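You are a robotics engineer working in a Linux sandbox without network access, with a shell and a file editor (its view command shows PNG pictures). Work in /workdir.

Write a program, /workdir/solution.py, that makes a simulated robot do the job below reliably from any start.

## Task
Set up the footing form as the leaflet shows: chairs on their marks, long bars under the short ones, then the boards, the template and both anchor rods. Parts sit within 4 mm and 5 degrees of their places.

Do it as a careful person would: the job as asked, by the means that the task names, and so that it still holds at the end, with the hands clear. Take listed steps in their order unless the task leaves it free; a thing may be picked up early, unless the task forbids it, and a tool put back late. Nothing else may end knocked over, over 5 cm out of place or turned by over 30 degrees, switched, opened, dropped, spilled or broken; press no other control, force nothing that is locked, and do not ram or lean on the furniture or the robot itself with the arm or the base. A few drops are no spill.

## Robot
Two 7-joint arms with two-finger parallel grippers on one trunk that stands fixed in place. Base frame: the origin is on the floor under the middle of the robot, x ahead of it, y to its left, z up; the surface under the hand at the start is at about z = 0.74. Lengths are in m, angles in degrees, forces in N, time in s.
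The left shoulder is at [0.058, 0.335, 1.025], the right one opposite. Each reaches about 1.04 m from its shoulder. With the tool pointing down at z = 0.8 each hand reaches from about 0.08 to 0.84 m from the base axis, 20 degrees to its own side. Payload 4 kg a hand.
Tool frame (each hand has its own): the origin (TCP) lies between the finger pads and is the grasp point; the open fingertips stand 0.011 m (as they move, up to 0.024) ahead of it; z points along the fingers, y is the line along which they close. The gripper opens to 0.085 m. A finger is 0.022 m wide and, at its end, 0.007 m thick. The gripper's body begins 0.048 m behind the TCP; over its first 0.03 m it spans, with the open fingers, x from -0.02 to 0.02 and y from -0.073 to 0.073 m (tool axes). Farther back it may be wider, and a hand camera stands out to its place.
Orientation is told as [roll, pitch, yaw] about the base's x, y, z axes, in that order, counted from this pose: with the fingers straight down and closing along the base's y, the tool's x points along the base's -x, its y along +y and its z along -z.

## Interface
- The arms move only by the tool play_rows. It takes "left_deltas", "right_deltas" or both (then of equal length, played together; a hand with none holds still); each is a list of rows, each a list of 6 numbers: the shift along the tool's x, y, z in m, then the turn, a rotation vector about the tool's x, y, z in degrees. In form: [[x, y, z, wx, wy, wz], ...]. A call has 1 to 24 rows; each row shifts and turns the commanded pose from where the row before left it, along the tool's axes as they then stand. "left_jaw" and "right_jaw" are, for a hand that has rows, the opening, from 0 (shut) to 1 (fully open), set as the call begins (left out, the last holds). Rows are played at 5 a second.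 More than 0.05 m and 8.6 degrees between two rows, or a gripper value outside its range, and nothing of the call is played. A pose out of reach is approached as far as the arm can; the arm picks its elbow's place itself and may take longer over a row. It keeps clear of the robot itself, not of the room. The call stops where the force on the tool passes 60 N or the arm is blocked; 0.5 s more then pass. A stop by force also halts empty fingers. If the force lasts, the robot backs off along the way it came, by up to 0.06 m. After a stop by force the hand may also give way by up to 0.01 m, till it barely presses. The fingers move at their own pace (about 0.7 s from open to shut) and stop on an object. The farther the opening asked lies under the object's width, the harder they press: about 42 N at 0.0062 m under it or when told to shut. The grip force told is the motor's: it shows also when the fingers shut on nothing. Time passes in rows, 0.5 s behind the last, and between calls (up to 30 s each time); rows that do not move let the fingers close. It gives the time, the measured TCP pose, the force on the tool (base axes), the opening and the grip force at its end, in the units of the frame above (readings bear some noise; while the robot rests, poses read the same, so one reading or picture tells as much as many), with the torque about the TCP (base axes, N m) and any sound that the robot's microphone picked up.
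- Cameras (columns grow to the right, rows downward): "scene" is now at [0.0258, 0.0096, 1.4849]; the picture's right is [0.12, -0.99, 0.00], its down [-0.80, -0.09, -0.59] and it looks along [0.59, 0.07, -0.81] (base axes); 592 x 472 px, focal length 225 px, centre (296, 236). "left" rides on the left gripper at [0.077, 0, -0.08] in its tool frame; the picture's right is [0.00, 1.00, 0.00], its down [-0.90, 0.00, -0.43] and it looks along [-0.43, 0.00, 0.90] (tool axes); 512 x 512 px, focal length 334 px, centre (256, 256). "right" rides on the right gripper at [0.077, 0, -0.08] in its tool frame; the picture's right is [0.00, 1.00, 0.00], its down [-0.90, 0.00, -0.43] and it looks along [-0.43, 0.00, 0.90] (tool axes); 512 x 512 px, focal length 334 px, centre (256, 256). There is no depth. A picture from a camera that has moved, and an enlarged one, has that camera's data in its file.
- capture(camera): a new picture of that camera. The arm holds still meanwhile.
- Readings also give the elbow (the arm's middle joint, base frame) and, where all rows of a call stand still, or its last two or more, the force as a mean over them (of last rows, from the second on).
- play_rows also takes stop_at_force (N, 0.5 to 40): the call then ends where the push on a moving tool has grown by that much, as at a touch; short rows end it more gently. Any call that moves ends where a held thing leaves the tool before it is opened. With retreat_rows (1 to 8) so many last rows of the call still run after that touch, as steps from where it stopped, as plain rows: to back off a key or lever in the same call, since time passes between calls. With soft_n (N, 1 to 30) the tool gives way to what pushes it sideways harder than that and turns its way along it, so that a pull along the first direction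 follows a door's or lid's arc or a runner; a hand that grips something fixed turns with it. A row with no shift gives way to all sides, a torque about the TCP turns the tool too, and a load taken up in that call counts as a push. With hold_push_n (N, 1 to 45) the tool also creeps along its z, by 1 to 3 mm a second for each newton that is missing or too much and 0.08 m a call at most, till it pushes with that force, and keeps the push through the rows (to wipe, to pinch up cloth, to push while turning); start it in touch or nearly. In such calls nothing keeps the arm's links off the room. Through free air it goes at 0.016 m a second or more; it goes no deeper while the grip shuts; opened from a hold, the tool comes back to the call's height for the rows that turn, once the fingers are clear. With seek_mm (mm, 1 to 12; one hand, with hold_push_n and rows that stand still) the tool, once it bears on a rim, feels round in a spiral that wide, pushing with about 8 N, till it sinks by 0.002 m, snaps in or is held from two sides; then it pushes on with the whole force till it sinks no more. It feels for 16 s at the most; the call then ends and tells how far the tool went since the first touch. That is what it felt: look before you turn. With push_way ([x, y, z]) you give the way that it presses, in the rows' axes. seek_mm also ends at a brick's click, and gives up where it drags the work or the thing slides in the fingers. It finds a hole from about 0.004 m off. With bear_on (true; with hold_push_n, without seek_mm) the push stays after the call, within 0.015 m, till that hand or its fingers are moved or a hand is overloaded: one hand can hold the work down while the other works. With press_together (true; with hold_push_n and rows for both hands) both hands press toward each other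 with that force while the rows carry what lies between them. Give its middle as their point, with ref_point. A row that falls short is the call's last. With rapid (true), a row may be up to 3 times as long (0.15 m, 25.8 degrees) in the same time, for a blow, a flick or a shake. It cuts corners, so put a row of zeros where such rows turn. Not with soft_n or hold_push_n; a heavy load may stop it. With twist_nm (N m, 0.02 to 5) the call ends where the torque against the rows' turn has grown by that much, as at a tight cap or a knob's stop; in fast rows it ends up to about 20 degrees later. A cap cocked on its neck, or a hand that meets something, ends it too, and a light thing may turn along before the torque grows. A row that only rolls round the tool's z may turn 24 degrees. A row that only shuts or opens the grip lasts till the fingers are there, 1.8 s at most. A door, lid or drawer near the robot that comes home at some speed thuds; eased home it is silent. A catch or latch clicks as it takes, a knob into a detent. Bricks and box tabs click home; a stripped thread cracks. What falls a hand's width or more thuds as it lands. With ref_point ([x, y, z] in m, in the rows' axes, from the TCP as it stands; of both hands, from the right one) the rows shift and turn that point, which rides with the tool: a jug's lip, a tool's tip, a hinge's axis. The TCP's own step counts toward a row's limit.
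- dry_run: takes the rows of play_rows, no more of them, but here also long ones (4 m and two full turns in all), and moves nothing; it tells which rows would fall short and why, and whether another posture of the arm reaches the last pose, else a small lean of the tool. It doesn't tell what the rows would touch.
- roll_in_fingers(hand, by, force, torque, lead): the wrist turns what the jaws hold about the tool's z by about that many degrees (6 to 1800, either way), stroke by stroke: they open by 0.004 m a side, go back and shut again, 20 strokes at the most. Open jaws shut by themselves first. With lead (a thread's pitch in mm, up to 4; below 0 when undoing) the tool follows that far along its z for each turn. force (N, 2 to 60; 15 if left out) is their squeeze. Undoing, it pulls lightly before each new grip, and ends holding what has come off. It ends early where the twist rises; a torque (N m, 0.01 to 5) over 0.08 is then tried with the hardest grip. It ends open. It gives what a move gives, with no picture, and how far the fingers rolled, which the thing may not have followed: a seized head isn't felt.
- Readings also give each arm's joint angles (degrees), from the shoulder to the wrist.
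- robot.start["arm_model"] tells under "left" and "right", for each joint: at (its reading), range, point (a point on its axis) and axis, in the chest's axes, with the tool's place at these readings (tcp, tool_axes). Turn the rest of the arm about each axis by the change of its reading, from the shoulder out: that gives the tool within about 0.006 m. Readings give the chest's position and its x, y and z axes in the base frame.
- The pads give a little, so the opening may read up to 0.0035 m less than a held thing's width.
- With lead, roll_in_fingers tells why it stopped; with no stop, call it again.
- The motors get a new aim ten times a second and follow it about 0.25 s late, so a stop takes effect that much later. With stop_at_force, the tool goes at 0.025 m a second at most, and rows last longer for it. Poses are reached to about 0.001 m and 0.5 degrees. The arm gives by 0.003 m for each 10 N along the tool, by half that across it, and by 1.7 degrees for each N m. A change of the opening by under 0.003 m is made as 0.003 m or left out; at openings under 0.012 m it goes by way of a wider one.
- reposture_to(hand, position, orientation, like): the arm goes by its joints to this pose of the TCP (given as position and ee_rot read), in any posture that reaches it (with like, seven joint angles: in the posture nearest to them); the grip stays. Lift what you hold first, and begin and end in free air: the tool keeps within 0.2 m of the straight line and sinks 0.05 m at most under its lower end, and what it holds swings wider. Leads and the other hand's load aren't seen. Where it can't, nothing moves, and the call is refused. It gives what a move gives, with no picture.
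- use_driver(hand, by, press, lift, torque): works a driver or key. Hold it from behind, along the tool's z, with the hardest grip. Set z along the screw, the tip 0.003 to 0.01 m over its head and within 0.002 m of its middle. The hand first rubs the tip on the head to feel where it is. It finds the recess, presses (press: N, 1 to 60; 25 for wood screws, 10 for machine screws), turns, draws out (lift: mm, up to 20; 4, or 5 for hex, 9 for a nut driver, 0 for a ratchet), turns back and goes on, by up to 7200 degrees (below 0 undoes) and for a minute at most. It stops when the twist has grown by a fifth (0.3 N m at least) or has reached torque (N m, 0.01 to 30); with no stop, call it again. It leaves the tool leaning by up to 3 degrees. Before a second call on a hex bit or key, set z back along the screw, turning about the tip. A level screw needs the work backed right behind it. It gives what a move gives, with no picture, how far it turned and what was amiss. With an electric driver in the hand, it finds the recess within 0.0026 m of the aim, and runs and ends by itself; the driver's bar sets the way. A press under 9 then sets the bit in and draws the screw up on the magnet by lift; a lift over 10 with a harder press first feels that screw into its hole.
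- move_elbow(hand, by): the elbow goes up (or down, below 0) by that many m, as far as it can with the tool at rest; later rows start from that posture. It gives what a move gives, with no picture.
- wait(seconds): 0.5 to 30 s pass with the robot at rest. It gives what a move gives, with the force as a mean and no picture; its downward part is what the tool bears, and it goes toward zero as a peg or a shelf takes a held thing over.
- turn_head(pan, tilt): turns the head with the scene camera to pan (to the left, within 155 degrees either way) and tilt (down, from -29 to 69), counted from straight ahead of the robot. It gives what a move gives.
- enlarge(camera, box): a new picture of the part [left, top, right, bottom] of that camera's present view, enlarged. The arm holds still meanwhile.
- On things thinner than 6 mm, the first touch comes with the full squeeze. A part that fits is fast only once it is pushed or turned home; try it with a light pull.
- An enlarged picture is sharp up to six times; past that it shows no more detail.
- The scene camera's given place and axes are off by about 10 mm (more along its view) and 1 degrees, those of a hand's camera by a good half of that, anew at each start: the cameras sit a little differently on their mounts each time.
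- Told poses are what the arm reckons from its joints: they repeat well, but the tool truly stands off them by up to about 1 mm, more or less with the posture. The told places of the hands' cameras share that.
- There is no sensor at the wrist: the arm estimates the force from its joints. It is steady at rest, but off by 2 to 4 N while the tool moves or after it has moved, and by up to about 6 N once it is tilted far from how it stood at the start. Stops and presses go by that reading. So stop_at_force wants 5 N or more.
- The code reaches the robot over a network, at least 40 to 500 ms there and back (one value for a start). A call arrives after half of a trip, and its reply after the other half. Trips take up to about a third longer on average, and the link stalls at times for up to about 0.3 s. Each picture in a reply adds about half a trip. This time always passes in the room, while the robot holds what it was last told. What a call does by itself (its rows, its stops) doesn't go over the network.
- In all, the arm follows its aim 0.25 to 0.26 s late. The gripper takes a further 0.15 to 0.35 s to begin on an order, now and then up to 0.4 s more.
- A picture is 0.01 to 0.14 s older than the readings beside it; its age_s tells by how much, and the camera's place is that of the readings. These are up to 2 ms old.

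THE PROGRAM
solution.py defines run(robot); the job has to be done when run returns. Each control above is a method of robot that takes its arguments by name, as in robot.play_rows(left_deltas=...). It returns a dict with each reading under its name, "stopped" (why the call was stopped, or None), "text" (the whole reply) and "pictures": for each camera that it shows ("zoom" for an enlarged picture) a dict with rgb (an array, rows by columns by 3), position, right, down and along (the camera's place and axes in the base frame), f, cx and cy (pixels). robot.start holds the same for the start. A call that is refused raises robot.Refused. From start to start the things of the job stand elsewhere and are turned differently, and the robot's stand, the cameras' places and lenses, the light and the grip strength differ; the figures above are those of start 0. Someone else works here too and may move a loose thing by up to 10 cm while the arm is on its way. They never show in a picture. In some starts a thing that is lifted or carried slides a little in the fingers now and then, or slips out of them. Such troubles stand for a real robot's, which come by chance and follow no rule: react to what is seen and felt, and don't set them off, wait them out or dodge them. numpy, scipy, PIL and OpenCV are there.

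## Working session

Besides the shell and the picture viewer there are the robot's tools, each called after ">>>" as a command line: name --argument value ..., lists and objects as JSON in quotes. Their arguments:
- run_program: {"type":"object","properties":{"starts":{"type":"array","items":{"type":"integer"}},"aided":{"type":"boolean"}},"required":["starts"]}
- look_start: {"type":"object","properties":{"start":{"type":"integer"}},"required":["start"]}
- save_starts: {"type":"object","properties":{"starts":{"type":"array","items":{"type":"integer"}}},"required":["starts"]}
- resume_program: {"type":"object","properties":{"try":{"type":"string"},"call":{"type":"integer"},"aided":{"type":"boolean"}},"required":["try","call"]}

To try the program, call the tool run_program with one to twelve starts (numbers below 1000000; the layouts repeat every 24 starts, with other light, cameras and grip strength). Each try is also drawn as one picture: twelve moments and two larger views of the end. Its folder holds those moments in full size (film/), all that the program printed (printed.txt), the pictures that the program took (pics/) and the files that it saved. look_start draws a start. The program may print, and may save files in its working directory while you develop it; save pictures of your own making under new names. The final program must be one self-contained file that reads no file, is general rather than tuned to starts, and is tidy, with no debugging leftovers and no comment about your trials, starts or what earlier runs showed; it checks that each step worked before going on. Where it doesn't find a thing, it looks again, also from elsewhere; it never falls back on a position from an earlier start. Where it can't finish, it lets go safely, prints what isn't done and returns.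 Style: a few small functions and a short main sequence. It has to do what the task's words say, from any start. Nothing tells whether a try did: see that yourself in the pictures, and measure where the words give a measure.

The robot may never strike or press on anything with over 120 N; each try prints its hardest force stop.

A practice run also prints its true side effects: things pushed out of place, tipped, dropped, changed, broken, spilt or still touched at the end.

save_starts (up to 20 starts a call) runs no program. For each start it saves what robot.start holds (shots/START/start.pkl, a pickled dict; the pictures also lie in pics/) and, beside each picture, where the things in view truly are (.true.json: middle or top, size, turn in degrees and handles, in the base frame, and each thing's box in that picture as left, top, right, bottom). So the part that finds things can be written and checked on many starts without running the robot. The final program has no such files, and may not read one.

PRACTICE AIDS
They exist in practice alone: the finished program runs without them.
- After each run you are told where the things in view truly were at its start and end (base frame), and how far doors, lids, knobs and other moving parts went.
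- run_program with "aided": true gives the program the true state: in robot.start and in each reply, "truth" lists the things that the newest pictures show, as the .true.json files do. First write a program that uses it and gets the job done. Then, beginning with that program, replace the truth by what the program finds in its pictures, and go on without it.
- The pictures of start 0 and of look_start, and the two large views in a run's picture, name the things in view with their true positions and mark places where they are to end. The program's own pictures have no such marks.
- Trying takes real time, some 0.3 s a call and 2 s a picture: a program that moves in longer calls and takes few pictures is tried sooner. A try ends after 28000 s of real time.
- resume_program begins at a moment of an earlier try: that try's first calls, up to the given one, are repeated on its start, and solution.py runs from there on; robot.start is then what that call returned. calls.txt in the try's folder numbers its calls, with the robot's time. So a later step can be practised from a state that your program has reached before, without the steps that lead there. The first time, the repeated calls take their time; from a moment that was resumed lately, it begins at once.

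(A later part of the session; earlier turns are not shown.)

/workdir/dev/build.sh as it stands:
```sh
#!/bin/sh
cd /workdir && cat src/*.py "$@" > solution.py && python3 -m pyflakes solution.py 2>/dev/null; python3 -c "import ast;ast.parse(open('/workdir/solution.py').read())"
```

```bash
cd /workdir && cp -r src src_v6 && cat src/g_work.py
```

```text
# ---------------------------------------------------------------- moving a part

FIRM_IN_HAND = (0.0007, 0.0005, 0.0007, 0.005, 0.005, 0.005)
SLID_IN_HAND = (0.006, 0.001, 0.006, 0.015, 0.1, 0.015)
SLIDES = [frame((x, 0, z), (0, turn, 0)) for x, z, turn
          in sorted(product((0, -0.012, 0.012), (0, 0.01), (0, -0.2, 0.2)), key=np.count_nonzero)]
SHIFTS = [np.eye(4)] + [frame(shift * way) for shift in (0.01, -0.01, 0.022, -0.022) for way in np.eye(3)[:2]]
SQUEEZE = {"chair": 0.004}
PECKS = ((0, 0), (0, 0), (0.002, 0), (-0.002, 0), (0, 0.002), (0, -0.002))


def nearest_likeness(part, pose):
    return max(likenesses(part.kind, pose), key=lambda same: same[:3, 0] @ part.pose[:3, 0])


def misfit(part, pose):
    """How far the part's middle is from where the pose would have it, and by what angle it is turned."""
    same = part.moved(nearest_likeness(part, pose))
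    axes = (part.pose[:3, 0], same.pose[:3, 0])
    angle = np.arcsin(min(norm(np.cross(*axes)), 1)) if part.kind in ROUND else gap(part.pose, same.pose)[1]
    return norm(part.middle - same.middle), angle


def apart(a, b):
    return b.distance(apply(a.pose, a.shape.core)).min()


def choose_plan(cell, part, goals, arms):
    """The best plan that the arm says it can follow."""
    for plan in plans(cell, arms, part, goals, cell.things(but=part), 5):
        tools = [plan.arm.drawn_in(raised(stance.tool, lift))
                 for stance in (plan.pick, plan.place) for lift in (0.1, 0, 0.1)]
        cell.make_way(plan.arm)
        if plan.arm.can_follow(tools):
            return plan
        cell.failed[plan.arm, id(plan.grip)] += 1
    raise Setback(f"there is no way to move the {part.kind}")


def hover(cell, arm, tool, least, floor=TABLE):
    """The pose over the tool's, by the least height or more, in which the hand is well clear."""
    poses = [arm.drawn_in(raised(tool, height)) for height in np.arange(least, 0.25, 0.01)]
    return next((pose for pose in poses if cell.room(arm, pose, floor) > 0.022), poses[-1])


def recheck(thing, fit, needed):
    """Takes on a good fit. A thing that is needed has to show; the others must not be clearly gone."""
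    if fit.confirmed:
        thing.adopt(fit)
    elif needed or fit.refuted:
        raise Setback(f"the {thing.kind} is not where it should be")


def look_closely(cell, arm, target, needed=True):
    """Measures the loose things at and around the target from where the hand is."""
    views, held = [cell.hand_view(arm)], [arm.carried] if arm.load else []
    for thing in cell.things():
        others = cell.things(but=thing) + held
        if thing is target:
            fit = settle(thing, views, others, cell.base) if thing in cell.placed() else best_near(thing, views, others)
            recheck(thing, fit, needed)
            thing.pose = fit.pose if needed else thing.pose
        elif (thing in cell.loose() or thing.kind in HOLDERS) and apart(target, thing) < 0.12:
            recheck(thing, settle(thing, views, others), False)


def check_grip(arm):
    if not arm.holding:
        raise Setback(f"the fingers do not hold the {arm.load.kind}")


@contextmanager
def on_trial(cell, plan):
    """Counts the plan's grip as one that has failed, unless all goes well."""
    cell.failed[plan.arm, id(plan.grip)] += 1
    yield
    cell.failed[plan.arm, id(plan.grip)] -= 1


def approach(cell, part, goals):
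    """Looks at the part from over all things and from close by; gives the plan that fits what was seen."""
    for arm in cell.arms:
        if arm.wound:
            cell.park(arm)
    plan = choose_plan(cell, part, goals, cell.arms)
    for height, floor, needed in ((0.06, SKYLINE - 0.015, True), (0.03, TABLE, False)):
        with on_trial(cell, plan):
            cell.travel(plan.arm, hover(cell, plan.arm, backed_off(plan.pick.tool, plan.grip), height, floor))
            look_closely(cell, plan.arm, part, needed)
        plan = choose_plan(cell, part, goals, [plan.arm])
    return plan


def pick_up(cell, part, plan):
    arm, tool = plan.arm, plan.pick.tool
    arm.set_jaws(plan.pick.opening)
    entry = backed_off(tool, plan.grip)
    over = hover(cell, arm, entry, 0.03)
    cell.travel(arm, over)
    if not arm.move(entry, tool, step=0.005, stop_at_force=8) and gap(arm.pose, tool)[0] > 0.003:
        arm.move(backed_off(arm.pose, plan.grip), over, step=0.015)
        raise Setback(f"the fingers met something on the way to the {part.kind}")
    arm.set_jaws(plan.grip.width - SQUEEZE.get(part.kind, 0.008))
    cell.forget(part)
    arm.load = part.moved(inv(arm.pose) @ plan.pick.part)
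    arm.grasp, arm.plan = arm.load.pose, plan
    if not arm.holding:
        let_go(cell, arm, plan.pick.opening)
        raise Setback(f"the fingers did not close on the {part.kind}")
    lifted = hover(cell, arm, arm.pose, 0.03)
    if not (arm.move(raised(arm.pose, 0.012), step=0.004) and arm.move(lifted, step=0.02)):
        raise Setback(f"the {part.kind} did not come up")


def views_of(cell, arm, part):
    around = part.middle + 0.08 * np.vstack([np.eye(3), -np.eye(3)])
    return [cell.hand_view(arm), cell.scene_view(np.vstack([part.corners, around]))]


def remeasure(part, views, others, anchors, pivot, tight, wide, jumps):
    """The part fitted close to where it is thought to be, unless a place further off fits clearly better."""
    best = near = refine(part, views, others, tight, anchors, pivot, (0.003, 0.0015))
    for jump in jumps:
        if best.share > (0.8 if jump is jumps[0] else 0.7):
            break
        guess = part.moved(pivot @ jump @ inv(pivot) @ part.pose)
        fit = refine(guess, views, others, wide, anchors, pivot, (0.008, 0.004, 0.0015))
        if fit.share > max(best.share, near.share + 0.1):
            best = fit
    return best


def track(cell, arm):
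    """Measures where the part in the fingers is among the things around it."""
    check_grip(arm)
    part = arm.load.moved(arm.pose @ arm.grasp)
    anchors = [thing for thing in [cell.base, *cell.placed()] if apart(part, thing) < 0.12]
    views, pivot = views_of(cell, arm, part), arm.pose @ frame((0, 0, 0.015))
    fit = remeasure(part, views, cell.things(), anchors, pivot, FIRM_IN_HAND, SLID_IN_HAND, SLIDES)
    if fit.share < 0.5:
        raise Setback(f"the {part.kind} does not show in the fingers")
    arm.load.pose = inv(arm.pose) @ fit.pose
    if part.stray(fit) > 0.003:
        arm.grasp = arm.load.pose


def tool_for(arm, pose):
    """The tool's pose that brings the load to that pose. A round load need not roll; a board leans if it has to."""
    if arm.load.kind in ROUND:
        turn = inv(pose) @ arm.carried.pose
        pose = pose @ frame(turn=(np.arctan2(turn[2, 1] - turn[1, 2], turn[1, 1] + turn[2, 2]), 0, 0))
    tools = np.array([leaning for leaning, _ in leanings(arm.load.kind, pose)]) @ inv(arm.load.pose)
    return arm.drawn_in(tools[np.maximum(norm(arm.span(tools), axis=1), REACH).argmin()])


def free_height(cell, kind, pose):
    """How far over its goal a part is clear of everything, also when it is a little off."""
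    skin = apply(pose, SHAPES[kind].skin)
    return next(height for height in np.arange(0.01, 0.3, 0.002)
                if all(clearance(skin + (x, y, height), 0, cell.things(), 0.005) > 0.004
                       for x, y in product(both(0.004), repeat=2)))


def line_up(cell, arm, pose):
    """Brings the load to the pose by looking and correcting, till a look changes little."""
    for _ in range(4):
        before = arm.carried
        track(cell, arm)
        change = before.stray(arm.carried)
        if not arm.move(tool_for(arm, pose), step=0.01):
            raise Setback("the hand was stopped while lining up")
        if change < 0.002:
            return


def height_over(arm, goal):
    """How far the higher end of the load is over the goal."""
    ends = np.outer(arm.load.shape.bounds[:, 0], (1, 0, 0))
    return (apply(arm.carried.pose, ends) - apply(goal, ends))[:, 2].max()


def sink(arm, goal, height, force=8):
    """Lowers the load to that height over the goal, or till it bears with that force."""
    now = height_over(arm, goal)
    heights = np.linspace(now, height, int(np.ceil(abs(now - height) / 0.012)) + 1)
    arm.move(*[tool_for(arm, raised(goal, h)) for h in heights], step=0.003, stop_at_force=force)
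    check_grip(arm)


def slide_home(cell, arm, goal):
    """Starts a long board in the notches and loosens the fingers; tells whether it slid down out of them.

    Held fast, it would catch at one end and turn in the fingers unfelt.
    """
    sink(arm, goal, NOTCH_DEPTH - 0.006)
    arm.set_jaws(THICK + 0.004)
    cell.robot.wait(seconds=1)
    arm.set_jaws(THICK - 0.008)
    if arm.holding:
        track(cell, arm)
    return not arm.holding


def lower(cell, arm, goal, entry):
    """Lowers the load to its goal; tells whether it came to bear there and not before.

    A short board keeps off its cleat on the way. A load that has slid in the fingers goes on till it is felt to bear.
    """
    kind = arm.load.kind
    if kind == "long board":
        return slide_home(cell, arm, goal)
    if kind == "short board":
        sink(arm, frame(0.002 * unit(np.r_[cell.base.at[:2] - goal[:2, 3], 0])) @ goal, 0.005)
    slid, leeway = arm.load.stray(arm.load.moved(inv(arm.plan.grip.tool))), 0.018 if kind == "chair" else 0.005
    sink(arm, goal, -slid if slid > 0.007 else -0.0015)
    if 0.003 < height_over(arm, goal) < max(entry - 0.004, leeway):
        sink(arm, goal, -0.0015, 15)
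    return height_over(arm, goal) < leeway


def insert(cell, plan, slot):
    """Carries the load to the slot and lets go of it once it sits; if it catches, tries a little beside."""
    arm, planned = plan.arm, Thing(slot.kind, plan.place.part)
    goal = nearest_likeness(planned, slot.goal())
    height = free_height(cell, slot.kind, goal)
    cell.travel(arm, hover(cell, arm, planned.pose @ inv(arm.load.pose), height + 0.01))
    for peck in PECKS:
        beside = frame(apply(flat(0, 0, 0, heading_and_lean(arm.pose)[0]), (*peck, 0)))
        goal = beside @ nearest_likeness(planned, slot.goal())
        line_up(cell, arm, raised(goal, height))
        if lower(cell, arm, goal, height - 0.005):
            return let_go(cell, arm, plan.place.opening)
        level = tool_for(arm, raised(goal, arm.carried.at[2] - goal[2, 3]))
        arm.move(level, tool_for(arm, raised(goal, height)), step=0.005)
        check_seats(cell, slot.supports, views_of(cell, arm, arm.carried), [arm.carried], SHIFTS[:1])
    raise Setback(f"the {slot.kind} does not go down")


def lay_down(cell, arm, place):
    """Carries the load to a free place and lets go of it once it bears."""
    tool, expected = place.part @ inv(arm.load.pose), arm.load.moved(place.part)
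    cell.travel(arm, hover(cell, arm, tool, 0.03))
    look_closely(cell, arm, expected)
    arm.move(raised(tool, -0.0005), step=0.004, stop_at_force=7)
    part = let_go(cell, arm, place.opening)
    part.pose = expected.pose if place is arm.plan.pick else lying_flat(expected).pose
    return part


def let_go(cell, arm, opening):
    """Opens the fingers and lifts them clear; gives the part as it was left."""
    part, arm.load = arm.carried, None
    arm.set_jaws(opening)
    cell.parts.append(part)
    entry = backed_off(arm.pose, arm.plan.grip)
    arm.move(entry, hover(cell, arm, entry, 0.05), step=0.01 if arm.plan.grip.run_in else 0.015)
    arm.set_jaws(FULL_OPEN)
    return part


def check_seats(cell, slots, views, held=(), jumps=()):
    """Measures the parts that have been placed in these slots."""
    for slot in [slot for slot in slots if slot.part]:
        others, pivot = [*cell.things(but=slot.part), *held], frame(slot.part.middle)
        recheck(slot.part, remeasure(slot.part, views, others, [cell.base], pivot, SEATED, UNSEATED, jumps), False)
        if not slot.holds(slot.part):
            raise Setback(f"the {slot.kind} seems to have been pushed from its place")


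def inspect(cell, arm, part, expected):
    """Measures a part that has just been set down, and checks the form around it."""
    cell.go_look(arm, part.middle, 0.26)
    part.pose = expected
    views, others = views_of(cell, arm, part), cell.things(but=part)
    cell.check_base(views)
    recheck(part, remeasure(part, views, others, [cell.base], frame(part.middle), SEATED, UNSEATED, SHIFTS), True)
    check_seats(cell, cell.slots, views)


# ---------------------------------------------------------------- the form

class Slot:
    """A place in the form, with the slots that it rests on and the part that fills it."""

    def __init__(self, kind, pose, tolerance, supports=()):
        self.kind, self.pose, self.tolerance, self.supports = kind, pose, tolerance, supports
        self.part, self.visits, self.tries = None, 0, 0

    def holds(self, part, distance=0.004, angle=5 * DEG):
        return part.kind == self.kind and all(np.less(misfit(part, self.pose), (distance, angle)))

    def goal(self):
        """The pose, moved part of the way along with the parts that it rests on."""
        if not self.supports:
            return self.pose
        back = inv(self.pose)
        along = np.array([apply(back, support.pose[:3, 3])[0] for support in self.supports])
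        shifts = []
        for x, support in zip(along, self.supports):
            moved = support.part.pose @ inv(nearest_likeness(support.part, support.pose))
            shifts.append(apply(back @ moved @ self.pose, (x, 0, 0)) - (x, 0, 0))
        yaw = (shifts[1][1] - shifts[0][1]) / (along[1] - along[0]) if len(shifts) > 1 else 0
        shift = self.pose[:3, :3] @ (np.mean(shifts, 0) * (not self.kind.endswith("bar"), 1, 1))
        return frame((*0.75 * shift[:2], 0)) @ self.pose @ flat(0, 0, 0, 0.75 * yaw)


def form_slots(base):
    """The places of all parts in the leaflet's order; of like parts the farthest comes first."""
    def slots(kind, tolerance, poses, under=()):
        made = [Slot(kind, base @ pose, tolerance) for pose in poses]
        for slot in made:
            slot.supports = [other for other in under if crosses(slot, other)]
        return sorted(made, key=lambda slot: -slot.pose[0, 3])

    def crosses(*pair):
        a, b = (Thing(slot.kind, inv(base) @ slot.pose).corners[:, :2] for slot in pair)
        return (a.min(0) < b.max(0)).all() and (b.min(0) < a.max(0)).all()

    across, upright = np.pi / 2, (0, -np.pi / 2, 0)
    chairs = slots("chair", 0.0022, [flat(x, y, 0) for x in both(MARK_X) for y in both(MARK_Y)])
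    long_bars = slots("long bar", 0.0028, [flat(0, y, SEAT + BAR / 2) for y in both(MARK_Y)], chairs)
    short_bars = slots("short bar", 0.0028, [flat(x, 0, SEAT + 1.5 * BAR, across) for x in both(MARK_X)], chairs)
    short_boards = slots("short board", 0.002, [flat(x, 0, 0, across) for x in both(WALL_X)])
    long_boards = slots("long board", 0.0035, [flat(0, y, 0) for y in both(WALL_Y)], short_boards)
    template = slots("template", 0.003, [flat(0, 0, HIGH)], short_boards)
    rods = slots("rod", 0.0035, [frame((x, 0, HIGH + THICK), upright) for x in both(ROD_HOLE)], template)
    return chairs + long_bars + short_bars + short_boards + long_boards + template + rods


def goals_of(cell, kind):
    return [way for slot in cell.slots if slot.kind == kind for way in ways_to_place(kind, slot.pose)]


def move_part(cell, part, goals, put):
    """Takes the part and puts it down that way."""
    plan = approach(cell, part, goals)
    with on_trial(cell, plan):
        pick_up(cell, part, plan)
        return plan.arm, put(plan)


def covering(cell, part):
    """The parts that lie over the part, the highest first. A standing rod passes through the template."""
    if part.kind == "rod" and part.pose[2, 0] > 0.7:
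        return []
    way = np.vstack([apply(raised(part.pose, height), part.shape.core) for height in np.arange(0.004, 0.13, 0.004)])
    over = [other for other in cell.parts if other is not part and other.distance(way, 0.001).min() < 0]
    return sorted(over, key=lambda other: -other.middle[2])


def astray(cell, part):
    """Whether a loose part has fallen over or lies on the casting board."""
    return part.fallen or cell.base.spans(apply(part.pose, part.shape.core)).any()


def set_aside(cell, part, later=(), waiting=()):
    """Sets the part where it is easy to take, or else first a part that keeps the hand from it.

    One that has fallen over is stood up, or else laid where that can be done.
    """
    waiting = (*waiting, part)
    for other in covering(cell, part):
        if other not in waiting:
            return set_aside(cell, other, later, waiting)
    stages = [goals_of(cell, part.kind)]
    for rest in rests(part):
        stages.append(stages[-1] and spare_places(cell, part, rest, stages[-1], [*cell.things(but=part), *later]))
    neighbours = sorted((other for other in cell.parts if other not in waiting and apart(part, other) < 0.12),
                        key=lambda other: apart(part, other) + 0.03 * (other in cell.placed()))
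    for count, places in product(range(len(neighbours) + 1), filter(None, stages[1:])):
        others = [other for other in cell.things(but=part) if other not in neighbours[:count]]
        if cost_of(cell, part, places, others) < np.inf:
            if count:
                return set_aside(cell, neighbours[count - 1], later, waiting)
            return move_part(cell, part, places, lambda plan: lay_down(cell, plan.arm, plan.place))
    raise Setback(f"there is no way to move the {part.kind}")


def in_the_way(cell, slot, part):
    """What has to be moved before the part goes into the slot, and the things to come that it has to keep clear of."""
    kinds = [other.kind for other in cell.slots]
    for other in cell.loose():
        if other is not part and astray(cell, other):
            return other, []
    for other in cell.slots[::-1]:
        if other.part and kinds.index(other.kind) > kinds.index(slot.kind):
            return other.part, []
    if slot.kind == "short board" and slot.visits <= 4:
        walls = [Thing(other.kind, other.pose) for other in cell.slots if other.kind != "rod" and not other.part]
        for rod in cell.loose():
            if rod.kind == "rod" and cost_of(cell, rod, goals_of(cell, "rod"), cell.things(but=rod) + walls) > 14:
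                return rod, walls
    return None


def choose_part(cell, slot, goals):
    """The part that lies at the slot already, or astray, or else is easiest to bring; and the cost of that."""
    parts = [part for part in cell.loose() if part.kind == slot.kind]
    if not parts:
        raise Setback(f"no {slot.kind} is to be seen")
    near = [part for part in parts if apart(part, Thing(slot.kind, slot.pose)) < 0.01]
    costs = {part: np.inf if part.fallen or covering(cell, part) else cost_of(cell, part, goals, cell.things(but=part))
             for part in near or [part for part in parts if astray(cell, part)] or parts}
    return min(costs.items(), key=lambda choice: choice[1])


def fill(cell, slot):
    """Puts a part in the slot and checks that it sits there, or makes way for that."""
    slot.visits += 1
    if slot.visits % 12 == 0:
        raise Setback(f"the {slot.kind} does not come to sit")
    goal = slot.goal()
    goals = ways_to_place(slot.kind, goal)
    part, cost = choose_part(cell, slot, goals)
    hindrance = in_the_way(cell, slot, part)
    if hindrance or cost == np.inf:
        set_aside(cell, *hindrance or [part])
        return
    arm, part = move_part(cell, part, goals, lambda plan: insert(cell, plan, slot))
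    inspect(cell, arm, part, goal)
    if slot.holds(part, min(slot.tolerance + 0.0005 * slot.tries, 0.0037), 4 * DEG):
        slot.part = part
    slot.tries += 1


# ---------------------------------------------------------------- the job

MOST_SETBACKS = 20


def put_away(cell, arm):
    """Sets the load down in a free place, or where it came from, or else straight down."""
    part, grip, others = arm.carried, arm.plan.grip, cell.things()
    places = spare_places(cell, part, PATTERNS[part.kind].rest, goals_of(cell, part.kind), others)
    spare = [best_stance(grip, places, strains(arm, grip, places), others, part.moved)] if places else []
    for place in [*spare, arm.plan.pick]:
        with suppress(Setback):
            if place.cost < np.inf and arm.squeezing:
                return lay_down(cell, arm, place)
    if arm.squeezing:
        arm.move(arm.drawn_in(raised(arm.pose, TABLE - arm.carried.corners[:, 2].min())), step=0.005, stop_at_force=7)
        let_go(cell, arm, arm.opening + 0.012)


def empty_hand(cell, arm):
    if arm.load and arm.squeezing:
        put_away(cell, arm)
    if arm.load:
        arm.load = None
        arm.set_jaws(arm.plan.pick.opening)
    cell.park(arm)
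    arm.set_jaws(FULL_OPEN)


def look_round(cell):
    """Finds out how things stand."""
    if not cell.base:
        cell.calibrate()
        cell.slots = form_slots(cell.base.pose)
    views = cell.overview()
    try:
        cell.check_base(views)
    except Setback:
        cell.base = None
        raise
    cell.take_stock(views)
    if cell.setbacks < 2 and any(map(cell.missing, PARTS)):
        raise Setback("not all parts are to be seen")


def build(cell):
    while not all(slot.part for slot in cell.slots):
        fill(cell, next(slot for slot in cell.slots if not slot.part))


def clear_hands(cell):
    for arm in sorted(cell.arms, key=lambda arm: arm.load is None):
        try:
            empty_hand(cell, arm)
        except (Setback, cell.robot.Refused) as setback:
            print(f"The {arm.name} hand is not parked:", setback)


def report(cell):
    done = Counter(part.kind for part in cell.placed())
    undone = [f"{count - done[kind]} x {kind}" for kind, count in PARTS.items() if done[kind] < count]
    print("Not in place: " + ", ".join(undone) if undone else "The form is set up.")


def run(robot):
    cell = Cell(robot)
    while len(cell.placed()) < sum(PARTS.values()) and cell.setbacks < MOST_SETBACKS:
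        try:
            look_round(cell)
            build(cell)
        except (Setback, robot.Refused) as setback:
            print("Looking again:", setback)
            cell.setbacks += 1
        clear_hands(cell)
    report(cell)
```

```bash
cd /workdir && cat src/e_cell.py src/f_plan.py
```

```text
# ---------------------------------------------------------------- the cell

PARTS = {"long board": 2, "short board": 2, "template": 1, "chair": 4, "long bar": 2, "short bar": 2, "rod": 2}
HOLDERS = ("rod block", "bar rest")
SEARCH_ORDER = (["long board", "short board"], ["template"], ["chair"], ["long bar", "short bar"], ["rod"])
TILES = ((-0.76, -0.2), (-0.3, 0.3), (0.2, 0.84))
CALIBRATION_VIEWS = ((0.33, 0, 28, 0), (0.3, 95, 22, -10), (0.26, 40, 38, 25), (0.28, -45, 35, -25), (0.32, -100, 22, 10))
CLOSE_VIEWS = ((0, 10, 0), (70, 35, 70), (-70, 35, -70))
SKYLINE = TABLE + HIGH + PIN
SURVEY_SPOTS = ((0.55, 0.52), (0.8, 0.52), (0.82, 0.36), (0.85, 0.2), (0.58, 0.24))


class Cell:
    """The robot, its cameras, and what is known to stand on the bench."""

    def __init__(self, robot):
        self.robot, self.reply = robot, robot.start
        self.arms = [Arm(self, "right"), Arm(self, "left")]
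        self.head, self.tint, self.wide = np.eye(4), 0.0, None
        self.base, self.fixtures, self.parts, self.slots, self.bench = None, [], [], [], WORKSPACE
        self.setbacks, self.failed = 0, Counter()

    def things(self, but=None):
        return [thing for thing in [*self.fixtures, *self.parts] if thing is not but]

    def placed(self):
        return [slot.part for slot in self.slots if slot.part]

    def loose(self):
        return [part for part in self.parts if part not in self.placed()]

    def on_bench(self, points):
        """Which points lie well inside the bench's edges."""
        return ((points[..., :2] > np.add(self.bench[::2], 0.03)) & (points[..., :2] < np.add(self.bench[1::2], -0.03))).all(-1)

    def blockers(self):
        return [solid for arm in self.arms for solid in arm.solids()]

    def hand_picture(self, arm):
        return self.robot.capture(camera=arm.name)["pictures"][arm.name]

    def hand_view(self, arm):
        return View(self.hand_picture(arm), arm.pose @ arm.camera, self.blockers(), arm.tint)

    def scene_view(self, points):
        """An enlarged picture that holds the points."""
        pixels, size = self.wide.project(points), np.array(self.wide.rgb.shape[1::-1])
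        middle, half = (pixels.min(0) + pixels.max(0)) / 2, np.maximum(np.ptp(pixels, axis=0) / 2, size / 12)
        box = np.clip([middle - half, middle + half], 0, size).ravel()
        picture = self.robot.enlarge(camera="scene", box=[int(side) for side in box])["pictures"]["zoom"]
        return View(picture, self.head @ told_pose(picture), self.blockers(), self.tint)

    def tiles(self):
        return [self.scene_view(list(product((0.4, 1.0), span, (TABLE, TABLE + 0.06)))) for span in TILES]

    def room(self, arm, tool, floor=TABLE):
        """How far the hand and its load would be from everything."""
        points, margins = hand_points(arm.opening)
        if arm.load:
            carried = apply(arm.load.pose, arm.load.shape.skin)
            points, margins = np.vstack([points, carried]), np.r_[margins, np.zeros(len(carried))]
        points = apply(tool, points)
        return min(clearance(points, margins, self.things(), 0.04), (points[:, 2] - margins).min() - floor)

    def travel(self, arm, goal):
        """Takes the hand up, over everything that could stand on the bench, and down to the goal."""
        if goal is not arm.home:
            self.make_way(arm)
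        start = arm.pose
        floor = SKYLINE if norm((start - goal)[:2, 3]) > 0.04 else TABLE
        for level in max(start[2, 3], goal[2, 3]) + np.arange(0, 0.3, 0.02):
            ends = [raised(pose, level - pose[2, 3]) for pose in (start, goal)]
            way = [arm.drawn_in(pose) for pose in [ends[0], *arm.between(*ends)]]
            if all(self.room(arm, pose, floor) > 0.02 for pose in way):
                break
        else:
            raise Setback("there is no free way")
        for leg in (way[:1], way[1:], [goal]):
            distance, angle = gap(arm.pose, leg[-1])
            if (distance > 0.001 or angle > DEG / 2) and not arm.move(*leg):
                raise Setback(f"the {arm.name} arm did not get there")

    def make_way(self, arm):
        self.park(next(other for other in self.arms if other is not arm))

    def park(self, arm):
        try:
            if gap(arm.pose, arm.home)[0] > 0.02:
                self.travel(arm, arm.home)
        except Setback:
            arm.move(arm.drawn_in(raised(arm.pose, max(1.04 - arm.pose[2, 3], 0))))
        if arm.wound or gap(arm.pose, arm.home)[0] > 0.02:
            arm.reposture(arm.home)

    def go_look(self, arm, target, distance=0.32, twist=0, lean=25, aside=0):
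        """Brings the camera over the target, leaning as suits the arm; tells whether it can."""
        views = [(arm.viewpoint(np.array(target), distance, twist * DEG, (lean + more) * DEG, aside * DEG), more)
                 for more in range(-15, 40, 5)]
        for tool, _ in sorted(views, key=lambda view: arm.strain(view[0]) + abs(view[1]) / 12):
            if arm.strain(tool) < 4.5 and self.room(arm, tool, SKYLINE) > 0.02:
                self.travel(arm, tool)
                return True
        return False

    def calibrate_hand(self, arm, around):
        """Measures the camera's mount; gives the casting board's pose by that arm's readings."""
        shots = [(self.hand_picture(arm), arm.pose, self.blockers())
                 for view in CALIBRATION_VIEWS if self.go_look(arm, around, *view)]
        fingertips = sight_fingertips([shot[0] for shot in shots])
        views = [View(picture, tool @ fingertips[0].pose, blockers) for picture, tool, blockers in shots]
        arm.tint, sightings = bench_tint(views), []
        for view in views:
            view.tint = arm.tint
            sightings += [(view, board) for board in sight_casting_board(view, area_around(around, 0.24))]
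        if len(sightings) < 2:
            raise Setback(f"the {arm.name} camera does not show the casting board")
        arm.camera, pose = solve_mount(sightings, fingertips)
        return pose

    def calibrate(self):
        """Sets all three cameras right by the casting board."""
        self.reply = self.robot.turn_head(pan=(0, 15, -15)[self.setbacks % 3], tilt=50)
        for arm in self.arms:
            arm.reposture(arm.home)
        picture = self.robot.capture(camera="scene")["pictures"]["scene"]
        self.head, self.wide = np.eye(4), View(picture, told_pose(picture))
        tiles = self.tiles()
        self.tint = bench_tint(tiles)
        for view in tiles:
            view.tint = self.tint
        seen = [board for view in (tiles[1], tiles[0], tiles[2]) for board in sight_casting_board(view, WORKSPACE)]
        if not seen:
            raise Setback("the casting board is not in view")
        seen, self.fixtures = seen[0].pose, find_leaflet(tiles[1])
        poses = [self.calibrate_hand(arm, (*seen[:2, 3], TABLE + PLATE)) for arm in self.arms]
        pose = flat(*(poses[0] + poses[1])[:2, 3] / 2, TABLE + PLATE, yaw_of(poses[0]))
        for arm, own in zip(self.arms, poses):
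            arm.offset = frame(pose[:3, 3] - own[:3, 3]) @ arm.offset
            arm.shoulder += pose[:3, 3] - own[:3, 3]
        self.head = pose @ flat(0, 0, 0, np.pi * (pose[:3, 0] @ seen[:3, 0] < 0)) @ inv(seen)
        self.base = Thing("casting board", pose)

    def overview(self):
        """Pictures of the whole bench from the head and from both hands, from other sides each time."""
        views, twist = [], (0, 50, -50, 25, -25)[self.setbacks % 5]
        for arm in self.arms[::-1]:
            spots = [(x, arm.side * y) for x, y in SURVEY_SPOTS] + [self.base.at[:2] + (0.17, 0)] * (arm.side < 0)
            spots += [self.base.at[:2]] * bool(self.setbacks)
            views += [self.hand_view(arm) for spot in spots if self.go_look(arm, (*spot, TABLE), twist=twist)]
            self.park(arm)
        return self.tiles() + views

    def close_views(self, thing):
        """Pictures of it from three sides."""
        arm = min(self.arms, key=lambda arm: norm(arm.shoulder - thing.middle))
        distance = max(0.27, 1.1 * np.ptp(thing.shape.bounds[:, 0]))
        views = [self.hand_view(arm) for view in CLOSE_VIEWS if self.go_look(arm, thing.middle, distance, *view)]
        self.park(arm)
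        return views

    def track_down(self, kind, views):
        """Fits of missing parts that may have tumbled. The views gain close ones of the likeliest places."""
        def fits():
            return tumbled(kind, self.missing(kind), views, self.things(), self.bench, self.base)
        for fit in fits()[:self.missing(kind)]:
            views += self.close_views(fit)
        return fits()

    def check_base(self, views):
        fit = settle(self.base, views, self.things(but=self.base))
        if fit.count > 200 and (not fit.confirmed or gap(fit.pose, self.base.pose)[0] > 0.006):
            raise Setback("the casting board is not where it was")

    def recheck_things(self, views):
        """Keeps the things that are still where they were."""
        placed = self.placed()
        for thing in [thing for thing in self.things() if thing.kind in PATTERNS and thing is not self.base]:
            fit = settle(thing, views, self.things(but=thing), self.base if thing in placed else None)
            if fit.confirmed and (thing in placed or credible(fit, views, self.things(but=thing))):
                thing.adopt(fit)
            elif fit.refuted or thing not in placed:
                self.forget(thing)

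    def take_stock(self, views):
        """Brings what is known up to date with an overview."""
        self.bench = find_bench(views[:3])
        self.fixtures = [self.base, *find_leaflet(views[1]), *[thing for thing in self.fixtures if thing.kind in HOLDERS]]
        self.recheck_things(views)
        for kind in HOLDERS:
            if all(fixture.kind != kind for fixture in self.fixtures):
                self.fixtures += detect([kind], views, self.things(), self.bench)
        for kinds in SEARCH_ORDER:
            fits = [fit for kind in kinds if self.setbacks and self.missing(kind) for fit in self.track_down(kind, views)]
            wanted = [kind for kind in kinds for _ in range(self.missing(kind))]
            self.parts += detect(wanted, views, self.things(), self.bench, fits)
        for slot in self.slots:
            if self.missing(slot.kind) and not clashes(Thing(slot.kind, slot.pose), self.parts, 0.4):
                self.parts += detect_in_form(slot.kind, slot.pose, views, self.things(), self.base)
            slot.part = next((part for part in self.parts if slot.holds(part)), None)

    def forget(self, thing):
        self.parts = [part for part in self.parts if part is not thing]
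        self.fixtures = [fixture for fixture in self.fixtures if fixture is not thing]
        for slot in self.slots:
            slot.part = None if slot.part is thing else slot.part

    def missing(self, kind):
        return PARTS[kind] - sum(part.kind == kind for part in self.parts)


# ---------------------------------------------------------------- planning grips

Grip = namedtuple("Grip", "tool width cost run_in", defaults=[0])
Stance = namedtuple("Stance", "cost part tool opening")
Plan = namedtuple("Plan", "cost arm grip pick place")
PAD = np.array([(x, 0, z) for x in np.linspace(-0.011, 0.011, 12) for z in np.linspace(-0.037, 0, 20)])


def pad_at(pitch, heading, width):
    """A tool pose that leans toward its camera's side, and points all over its pad."""
    tool = tool_pose((0, 0, 0), heading, pitch * DEG * np.array([np.cos(heading), np.sin(heading)]))
    return tool, apply(tool, PAD + (0, 0, fingertip_reach(width)))


def pinch(x, top, depth, pitch, width, cost=0.0, heading=0.0):
    """A grip across the part about x, with the pads that deep under the height top."""
    tool, pad = pad_at(pitch, heading, width)
    lowest = pad[:, 2].min()
    shift = (x - pad[pad[:, 2] <= lowest + depth, 0].mean(), 0, top - depth - lowest)
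    return Grip(frame(shift) @ tool, width, cost + ((pitch - 15) / 35) ** 2)


def stub_grip(pitch):
    """A rod by the thread over its nut, with the fingers leaning toward the tip."""
    tool, pad = pad_at(pitch, np.pi, BAR)
    corner = pad[pad[:, 0].argmin()]
    shift = (NUT_TOP + 0.0025 - corner[0], 0, max(-corner[2], -0.0155 - pad[:, 2].min()))
    return Grip(frame(shift) @ tool, BAR, ((pitch - 50) / 12) ** 2)


def washer_grip(pitch, side):
    """A lying rod by the top of its washer, where there is no room or reach to close across it."""
    tool = tool_pose((0.0015, 0, 0.0118 + fingertip_reach(0.003)), side * np.pi / 2)
    return Grip(frame(turn=(side * pitch * DEG, 0, 0)) @ tool, 0.003, 8)


def side_grips(kind):
    """For a part that has fallen over.

    A flat board is too wide for the jaws, so one finger goes into a notch; it has to run in along its own length.
    """
    past_notch = (NOTCH + TAB) / 2
    xs, zs, top, width, depths = {
        "chair": ([0], (0.035, 0.043, 0.027), POSTS / 2, POSTS, (0.024, 0.018, 0.011)),
        "short board": (both(WALL_Y + past_notch), [HIGH - NOTCH_DEPTH / 2], THICK / 2, TAB, (0.016, 0.012)),
        "long board": (both(WALL_X + past_notch), [NOTCH_DEPTH / 2], THICK / 2, TAB, (0.016, 0.012)),
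    }[kind]
    ways = [pinch(z, top, depth, pitch, width, (depths[0] - depth + abs(z - zs[0]) / 2) / 0.002, heading)
            for z, depth, pitch, heading in product(zs, depths, (-60, -52, -45, -35, 0, 20, 35, 45, 52, 60), (0, np.pi))]
    onto_side, run_in = np.full(3, -120 * DEG / 3 ** 0.5), 0 if kind == "chair" else 0.04
    return [grip._replace(tool=frame((x, 0, 0), onto_side) @ grip.tool, run_in=run_in) for grip, x in product(ways, xs)]


@lru_cache(None)
def grips(kind, fallen):
    """The ways to hold a part, as tool poses in its frame."""
    pitches = (-15, 0, 15, 25, 35, 45, 55, 65)
    if kind == "chair":
        ways = [pinch(0, 0.05, 0.03, pitch, POSTS) for pitch in (-45, -30, *pitches)]
    elif kind == "rod":
        ways = [stub_grip(pitch) for pitch in (42, 48, 54, 60)]
        ways += [pinch(x, 0, depth, pitch, BAR, cost + abs(x) / 0.02, heading) for x, (depth, cost), pitch, heading
                 in product((-0.02, -0.032, -0.045), ((0.008, 1), (0.0046, 2)), pitches[:-2], (0, np.pi))]
        ways += [washer_grip(pitch, side) for pitch, side in product((0, 20, 40), (-1, 1))]
    elif kind in ROUND:
        ways = [pinch(x, 0, depth, pitch, BAR, cost + (x / 0.02) ** 2) for x, (depth, cost), pitch
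                in product((0, *both(0.015), *both(0.035), *both(0.055), *both(0.072)), ((0.009, 0), (0.0046, 1)), pitches)]
    elif kind == "template":
        ways = [pinch(x, THICK, 0.016, pitch, 0.038, (x / 0.03) ** 2)
                for x, pitch in product((0, -0.03, 0.03, -0.06, 0.06), pitches)]
    else:
        ways = [pinch(x, HIGH, depth, pitch, THICK, cost + (x / 0.03) ** 2) for x, (depth, cost), pitch
                in product((0, -0.025, 0.025, -0.05, 0.05), ((0.028, 0), (0.019, 1)), pitches)]
    part = Thing(kind, np.eye(4))
    return [grip for grip in ways + (side_grips(kind) if fallen and kind in FALLEN else [])
            if part.distance(apply(grip.tool, hand_points(round(grip.width + 0.004, 3))[0]), 0.01).min() > 0.0012]


def likenesses(kind, pose):
    """The poses in which the part looks the same."""
    turns = {"chair": 4, "rod": 1}.get(kind, 2)
    return [pose @ flat(0, 0, 0, 2 * np.pi * turn / turns) for turn in range(turns)]


def ways_to_take(kind, pose):
    """Poses, each with a cost, in which the hand may take the part to be."""
    if kind not in ROUND:
        rolls = [(0, 0)]
    elif pose[2, 0] > 0.7:
        rolls = [(roll, 0) for roll in range(0, 360, 12)]
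    else:
        rolls = [(roll, (roll / 12) ** 2) for roll in (0, -10, 10, -20, 20, -30, 30)]
    return [(same @ frame(turn=(roll * DEG, 0, 0)), cost) for same in likenesses(kind, pose) for roll, cost in rolls]


def ways_to_pick(part):
    """A slim part that lies may also be taken askew, so that the closing fingers swing it round."""
    ways, middle = ways_to_take(part.kind, part.pose), frame(part.middle)
    lying = part.pose[2, 0] < 0.7 if part.kind in ROUND else part.kind == "chair" and part.fallen
    skews = [sign * skew for skew in (7, 15, 22, 30, 37, 45, 60) for sign in (-1, 1) if lying]
    return ways + [(middle @ flat(0, 0, 0, skew * DEG) @ inv(middle) @ pose, cost + 6 + abs(skew) / 3)
                   for pose, cost in ways if cost < 1 for skew in skews]


def leanings(kind, pose):
    """The pose, then ever more leaning ones with their costs: a short board on its edge, a long one in the notches."""
    most, cost = {"short board": (10, 2), "long board": (4, 4)}.get(kind, (0, 0))
    ways = [(pose, 0)]
    for tilt, sign in product(np.arange(0.5, most + 0.1, 0.5), (-1, 1)):
        pivot = frame((0, -sign * THICK / 2, 0) if kind == "short board" else (0, 0, NOTCH_DEPTH))
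        ways.append((pose @ pivot @ frame(turn=(sign * tilt * DEG, 0, 0)) @ inv(pivot), 4 + cost * tilt))
    return ways


def ways_to_place(kind, pose):
    """A board at the end of the arm's reach may be set down leaning, from where it rocks upright."""
    return [(leaning, cost + more) for same, cost in ways_to_take(kind, pose) for leaning, more in leanings(kind, same)]


def backed_off(tool, grip):
    """From where the hand runs in to the grip; over that, it goes straight up and down."""
    return tool @ frame((0, 0, -grip.run_in))


def stance(grip, part, pose, others):
    """The cost of the tightness around the hand at a part, and the best opening for it."""
    tool, best = pose @ grip.tool, (np.inf, 0)
    axis = 0 if part.kind in ROUND else 2
    skewed = abs(pose[:3, axis] @ part.pose[:3, axis]) < 0.995
    if skewed and (grip.width < BAR or clearance(apply(pose, part.shape.skin), 0, others, 0.004) < 0.003):
        return best
    for margin in (0.012, 0.018, 0.026, 0.034) if skewed else (0.004, 0.006, 0.009):
        opening = round(min(grip.width + 2 * margin, FULL_OPEN), 3)
        points, margins = hand_points(round(grip.width, 3), opening)
        if (points @ tool[2, :3] - margins).min() + tool[2, 3] < TABLE + 0.0012:
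            break
        room = 0.007
        for passed in (tool, raised(backed_off(tool, grip), 0.012), raised(backed_off(tool, grip), 0.028)):
            room = clearance(apply(passed, points), margins, others, room) if room > 0.0012 else room
        if room < 0.0012:
            break
        points, margins = hand_points(opening)
        room = clearance(apply(tool, points), margins, [part], room)
        if room > 0.0012:
            best = min(best, (((0.007 - room) / 0.002) ** 2, opening))
    return best


def strains(arm, grip, ways):
    tools = np.array([pose for pose, _ in ways]) @ grip.tool
    return np.maximum(arm.strain(tools), arm.strain(raised(tools, 0.03))) + [cost for _, cost in ways]


def best_stance(grip, ways, costs, others, part_at):
    best = Stance(np.inf, None, None, 0)
    for i in np.argsort(costs)[:24]:
        if costs[i] < best.cost:
            pose = ways[i][0]
            tightness, opening = stance(grip, part_at(pose), pose, others)
            if costs[i] + tightness < best.cost:
                best = Stance(costs[i] + tightness, pose, pose @ grip.tool, opening)
    return best


def plans(cell, arms, part, goals, others, wanted):
    """The best few ways to move the part to a goal among the other things; grips that have failed cost more."""
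    picks, options, found = ways_to_pick(part), [], []
    for arm, grip in product(arms, grips(part.kind, part.fallen)):
        own = grip.cost + 3 * cell.failed[arm, id(grip)]
        costs = strains(arm, grip, picks), strains(arm, grip, goals)
        options.append((own + costs[0].min() + costs[1].min(), own, arm, grip, costs))
    for least, own, arm, grip, costs in sorted(options, key=lambda option: option[0]):
        if least > 60 or len(found) >= wanted and least > found[wanted - 1].cost:
            break
        pick = best_stance(grip, picks, costs[0], others, lambda pose: part)
        place = best_stance(grip, goals, costs[1], others, part.moved) if pick.cost < np.inf else pick
        if place.cost < np.inf:
            found.append(Plan(own + pick.cost + place.cost, arm, grip, pick, place))
            found.sort(key=lambda plan: plan.cost)
    return found[:wanted]


def cost_of(cell, part, goals, others):
    return min((plan.cost for plan in plans(cell, cell.arms, part, goals, others, 1)), default=np.inf)


def onward_holds(cell, part, rest, goals, others):
    """The best ways to hold the part at rest that suit the goals: cost, arm, grip and the part's likeness."""
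    holds = []
    for arm, grip in product(cell.arms, grips(part.kind, part.moved(rest).fallen)):
        likes = [same for same in likenesses(part.kind, rest) if (same @ grip.tool)[2, 2] < -0.5
                 and stance(grip, part.moved(raised(same, TABLE)), raised(same, TABLE), [])[0] < np.inf]
        if likes:
            cost = grip.cost + best_stance(grip, goals, strains(arm, grip, goals), others, part.moved).cost
            holds += [(cost, arm, grip, same) for same in likes if cost < np.inf]
    return sorted(holds, key=lambda hold: hold[0])[:32]


def spare_places(cell, part, rest, goals, others):
    """Poses of the part at rest on free bench, each with the cost of taking it from there to the goals."""
    holds, places = onward_holds(cell, part, rest, goals, others), []
    spots = list(product(np.arange(0.46, 0.82, 0.04), np.arange(-0.62, 0.7, 0.04)))
    circle = 360 // len(likenesses(part.kind, rest)) if rest[2, 2] > 0.7 else 360
    for yaw in np.arange(0, circle * bool(holds), 22.5) * DEG:
        level = np.array([flat(x, y, TABLE, yaw) for x, y in spots])
        points = np.array([apply(pose @ rest, part.shape.core) for pose in level])
        room = np.min([thing.distance(points.reshape(-1, 3), 0.06).reshape(len(spots), -1).min(1)
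                       for thing in others], 0)
        costs = np.array([cost + arm.strain(level @ same @ grip.tool) for cost, arm, grip, same in holds])
        costs += np.where((room > 0.02) & cell.on_bench(points).all(1), (0.06 - room) / 0.006, np.inf)
        detours = norm(level[:, :3, 3] - part.at, axis=1) / 0.3
        for i in np.argsort(costs.min(0) + detours)[:6]:
            _, _, grip, same = holds[costs[:, i].argmin()]
            cost = costs[:, i].min() + stance(grip, part.moved(level[i] @ same), level[i] @ same, others)[0]
            if cost < np.inf:
                places += [(pose, cost + more) for pose, more in ways_to_take(part.kind, level[i] @ rest)]
                break
    return places
```

```bash
cd /workdir && dev/build.sh dev/common.py dev/tail.py && cat dev/par.sh && cat dev/t7.py && (time dev/par.sh dev/t7.py $(seq 0 23)) > /tmp/t7.out 2>&1; tail -80 /tmp/t7.out | cut -c1-220
```

```text
#!/bin/bash
# par.sh script args... : splits args over two processes
s=$1; shift; a=(); b=(); i=0
for x in "$@"; do if (( i++ % 2 )); then b+=($x); else a+=($x); fi; done
export OMP_NUM_THREADS=1
python3 $s "${a[@]}" > /tmp/pa.txt 2>&1 & python3 $s "${b[@]}" > /tmp/pb.txt 2>&1; wait; cat /tmp/pa.txt /tmp/pb.txt
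exec(open('dev/load.py').read())
def move_part(c,part,goals,put):
    P=plans(c,c.arms,part,goals,c.things(but=part),5); stage=put.__qualname__.startswith('set_aside')
    if stage or P[0].cost>9 or VERB: print('   STAGE' if stage else '  ',part.kind,'placed'*(part in c.placed()),'fallen'*bool(part.fallen),part.at.round(2),show_plan(P[0]))
    c.forget(part); c.parts.append(part)
    if stage: part.pose=lying_flat(part.moved(P[0].place.part)).pose
    else: part.pose=nearest_likeness(part.moved(P[0].place.part),put.__closure__[1].cell_contents.goal())
    return None,part
def inspect(c,arm,part,goal): part.pose=goal
Cell.close_views=lambda c,t:[]
VERB=False
if __name__=='__main__':
  for n in sys.argv[1:]:
    t1=time.time()
    if n.isdigit(): c=stock(int(n))
    else:
        c,vs,T=load(n); old=list(c.parts); c.take_stock(vs)
        for t in c.parts:
            if not any(t is o for o in old): print('   new',err(t,T),'up',t.pose[2,:3].round(2))
    print('layout',n,f'{time.time()-t1:.0f}s',[k for k in PARTS if c.missing(k)]); t1=time.time()
    try: build(c)
    except Setback as e: print('  SETBACK',e)
    print(f'  plan {time.time()-t1:.0f}s')
  plan 15s
layout 8 0s []
   STAGE rod   [ 0.85 -0.27  0.76] r 6.9 g[-24.  18.] [c1.2 lean24 tw28 L0.686 o31] [c3.7 lean22 tw119 L0.507 o31]
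   STAGE rod   [ 0.62 -0.43  0.76] r 5.3 g[-20.  16.] [c0.0 lean7 tw-30 L0.519 o31] [c3.1 lean7 tw103 L0.539 o31]
  plan 18s
layout 10 0s []
   short bar   [ 0.87 -0.45  0.75] r 12.9 g[-9. 20.] [c11.0 lean45 tw74 L0.722 o37] [c0.1 lean45 tw-45 L0.565 o31]
   STAGE rod   [ 0.79 -0.42  0.76] r 6.1 g[-24.  18.] [c0.2 lean22 tw-23 L0.601 o25] [c3.9 lean22 tw102 L0.628 o31]
   STAGE rod   [ 0.88 -0.15  0.76] r 9.9 g[-17.  22.] [c5.5 lean26 tw80 L0.719 o31] [c1.3 lean18 tw-15 L0.641 o31]
   long board   [0.71 0.32 0.74] l 23.0 g[-34.  95.] [c4.9 lean45 tw2 L0.400 o27] [c15.6 lean45 tw-83 L0.729 o37]
  plan 17s
layout 12 0s []
   STAGE rod   [ 0.62 -0.47  0.76] r 2.0 g[42.  9.] [c0.5 lean41 tw77 L0.473 o31] [c1.4 lean41 tw31 L0.396 o31]
   STAGE rod   [ 0.59 -0.4   0.76] r 4.1 g[-20.  16.] [c0.0 lean7 tw-13 L0.474 o31] [c1.9 lean7 tw105 L0.501 o31]
  plan 17s
layout 14 0s []
   STAGE rod   [ 0.9  -0.33  0.76] r 25.1 g[ 2. 28.] [c8.4 lean31 tw-40 L0.680 o21] [c8.7 lean41 tw53 L0.622 o21]
   short board   [0.73 0.17 0.74] r 26.5 g[-31.  86.] [c0.3 lean45 tw-49 L0.657 o31] [c24.8 lean46 tw88 L0.729 o37]
  plan 14s
layout 16 0s []
   STAGE rod   [ 0.86 -0.45  0.76] r 4.9 g[-24.  18.] [c0.1 lean22 tw15 L0.667 o31] [c2.8 lean22 tw119 L0.507 o31]
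  plan 14s
layout 18 0s []
   STAGE rod   [ 0.66 -0.53  0.76] r 7.0 g[-41.  18.] [c0.0 lean8 tw28 L0.635 o31] [c3.0 lean8 tw96 L0.560 o31]
   long board   [0.67 0.29 0.74] l 25.7 g[-58.  96.] [c8.0 lean35 tw6 L0.383 o27] [c13.6 lean35 tw-83 L0.727 o37]
  plan 12s
layout 20 0s []
   STAGE rod   [ 0.93 -0.25  0.76] r 12.2 g[-51.  22.] [c3.3 lean43 tw-75 L0.717 o25] [c4.3 lean42 tw118 L0.609 o31]
  plan 14s
layout 22 0s []
   STAGE rod   [ 0.78 -0.31  0.76] r 25.7 g[ 2. 34.] [c8.8 lean12 tw-2 L0.667 o11] [c8.8 lean21 tw-34 L0.663 o21]
   short board   [0.61 0.27 0.74] l 14.8 g[-33.  96.] [c1.0 lean35 tw5 L0.350 o37] [c11.7 lean35 tw-85 L0.728 o37]
  plan 17s
layout 1 0s []
   STAGE rod   [ 0.86 -0.36  0.76] r 6.8 g[-24.  18.] [c0.2 lean22 tw34 L0.676 o31] [c4.6 lean22 tw-115 L0.690 o31]
  plan 13s
layout 3 0s []
   STAGE rod   [ 0.53 -0.51  0.76] r 2.8 g[-16.  18.] [c0.0 lean8 tw-6 L0.484 o31] [c0.8 lean8 tw-0 L0.608 o31]
   short bar   [ 0.92 -0.52  0.75] r 23.2 g[-9. 20.] [c21.4 lean45 tw53 L0.729 o49] [c0.1 lean45 tw-41 L0.497 o31]
  plan 11s
layout 5 0s []
   STAGE rod   [ 0.58 -0.43  0.76] r 4.9 g[-20.  16.] [c1.9 lean7 tw-117 L0.501 o31] [c0.8 lean7 tw22 L0.652 o31]
  plan 14s
layout 7 0s []
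   STAGE rod   [ 0.68 -0.41  0.76] r 14.8 g[-44.  22.] [c9.7 lean12 tw125 L0.665 o21] [c0.9 lean8 tw-25 L0.460 o31]
   STAGE rod   [ 0.62 -0.41  0.76] r 5.1 g[-20.  16.] [c0.0 lean7 tw32 L0.515 o31] [c2.9 lean7 tw103 L0.539 o31]
  plan 18s
layout 9 0s []
   STAGE rod   [ 0.84 -0.2   0.76] r 8.1 g[-19.  22.] [c4.3 lean21 tw101 L0.686 o31] [c0.8 lean8 tw-6 L0.673 o31]
   STAGE rod   [ 0.52 -0.62  0.76] r 5.4 g[-20.  16.] [c0.0 lean7 tw-45 L0.498 o31] [c3.2 lean7 tw-113 L0.593 o31]
  plan 17s
layout 11 0s []
  plan 13s
layout 13 0s []
   STAGE rod   [0.83 0.04 0.76] l 8.8 g[-17.  22.] [c4.9 lean26 tw-83 L0.710 o31] [c0.9 lean18 tw40 L0.506 o31]
   STAGE rod   [ 0.52 -0.38  0.75] r 2.9 g[-16.  18.] [c0.1 lean14 tw62 L0.435 o31] [c0.7 lean8 tw-33 L0.463 o31]
  plan 18s
layout 15 0s []
   STAGE rod   [ 0.84 -0.21  0.76] r 6.5 g[-24.  18.] [c1.9 lean22 tw-50 L0.692 o25] [c2.6 lean22 tw115 L0.489 o31]
   STAGE rod   [ 0.83 -0.25  0.76] r 5.7 g[-24.  18.] [c0.0 lean22 tw-6 L0.637 o31] [c3.7 lean22 tw130 L0.641 o31]
  plan 14s
layout 17 0s []
   STAGE rod   [ 0.78 -0.28  0.76] r 17.0 g[-54.  20.] [c8.5 lean53 tw-1 L0.430 o21] [c3.6 lean52 tw130 L0.577 o31]
   STAGE rod   [ 0.83 -0.22  0.76] r 23.5 g[ 2. 34.] [c7.4 lean21 tw-2 L0.661 o21] [c8.1 lean21 tw39 L0.486 o21]
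  plan 18s
layout 19 0s []
   STAGE rod   [ 0.84 -0.15  0.76] r 4.3 g[-25.  18.] [c0.4 lean28 tw-4 L0.683 o31] [c1.0 lean28 tw-68 L0.390 o31]
  plan 13s
layout 21 0s []
   STAGE rod   [ 0.6  -0.47  0.76] r 4.6 g[-20.  16.] [c0.1 lean7 tw-56 L0.521 o31] [c2.3 lean7 tw110 L0.474 o31]
   STAGE rod   [ 0.81 -0.2   0.76] r 24.1 g[ 2. 34.] [c7.3 lean21 tw-14 L0.646 o21] [c8.8 lean21 tw59 L0.678 o21]
  plan 19s
layout 23 0s []
   STAGE rod   [ 0.84 -0.16  0.76] r 11.8 g[-33.  22.] [c5.3 lean24 tw-42 L0.715 o21] [c2.9 lean22 tw120 L0.512 o31]
   STAGE rod   [ 0.82 -0.22  0.76] r 24.2 g[ 2. 34.] [c7.3 lean21 tw-10 L0.644 o21] [c8.8 lean21 tw35 L0.639 o21]
  plan 19s

real	3m9.451s
user	6m10.618s
sys	0m2.106s
```

```bash
cd /workdir && grep -c layout /tmp/t7.out; grep -n "SETBACK\|Traceback\|Error" /tmp/t7.out
```

```text
24
```

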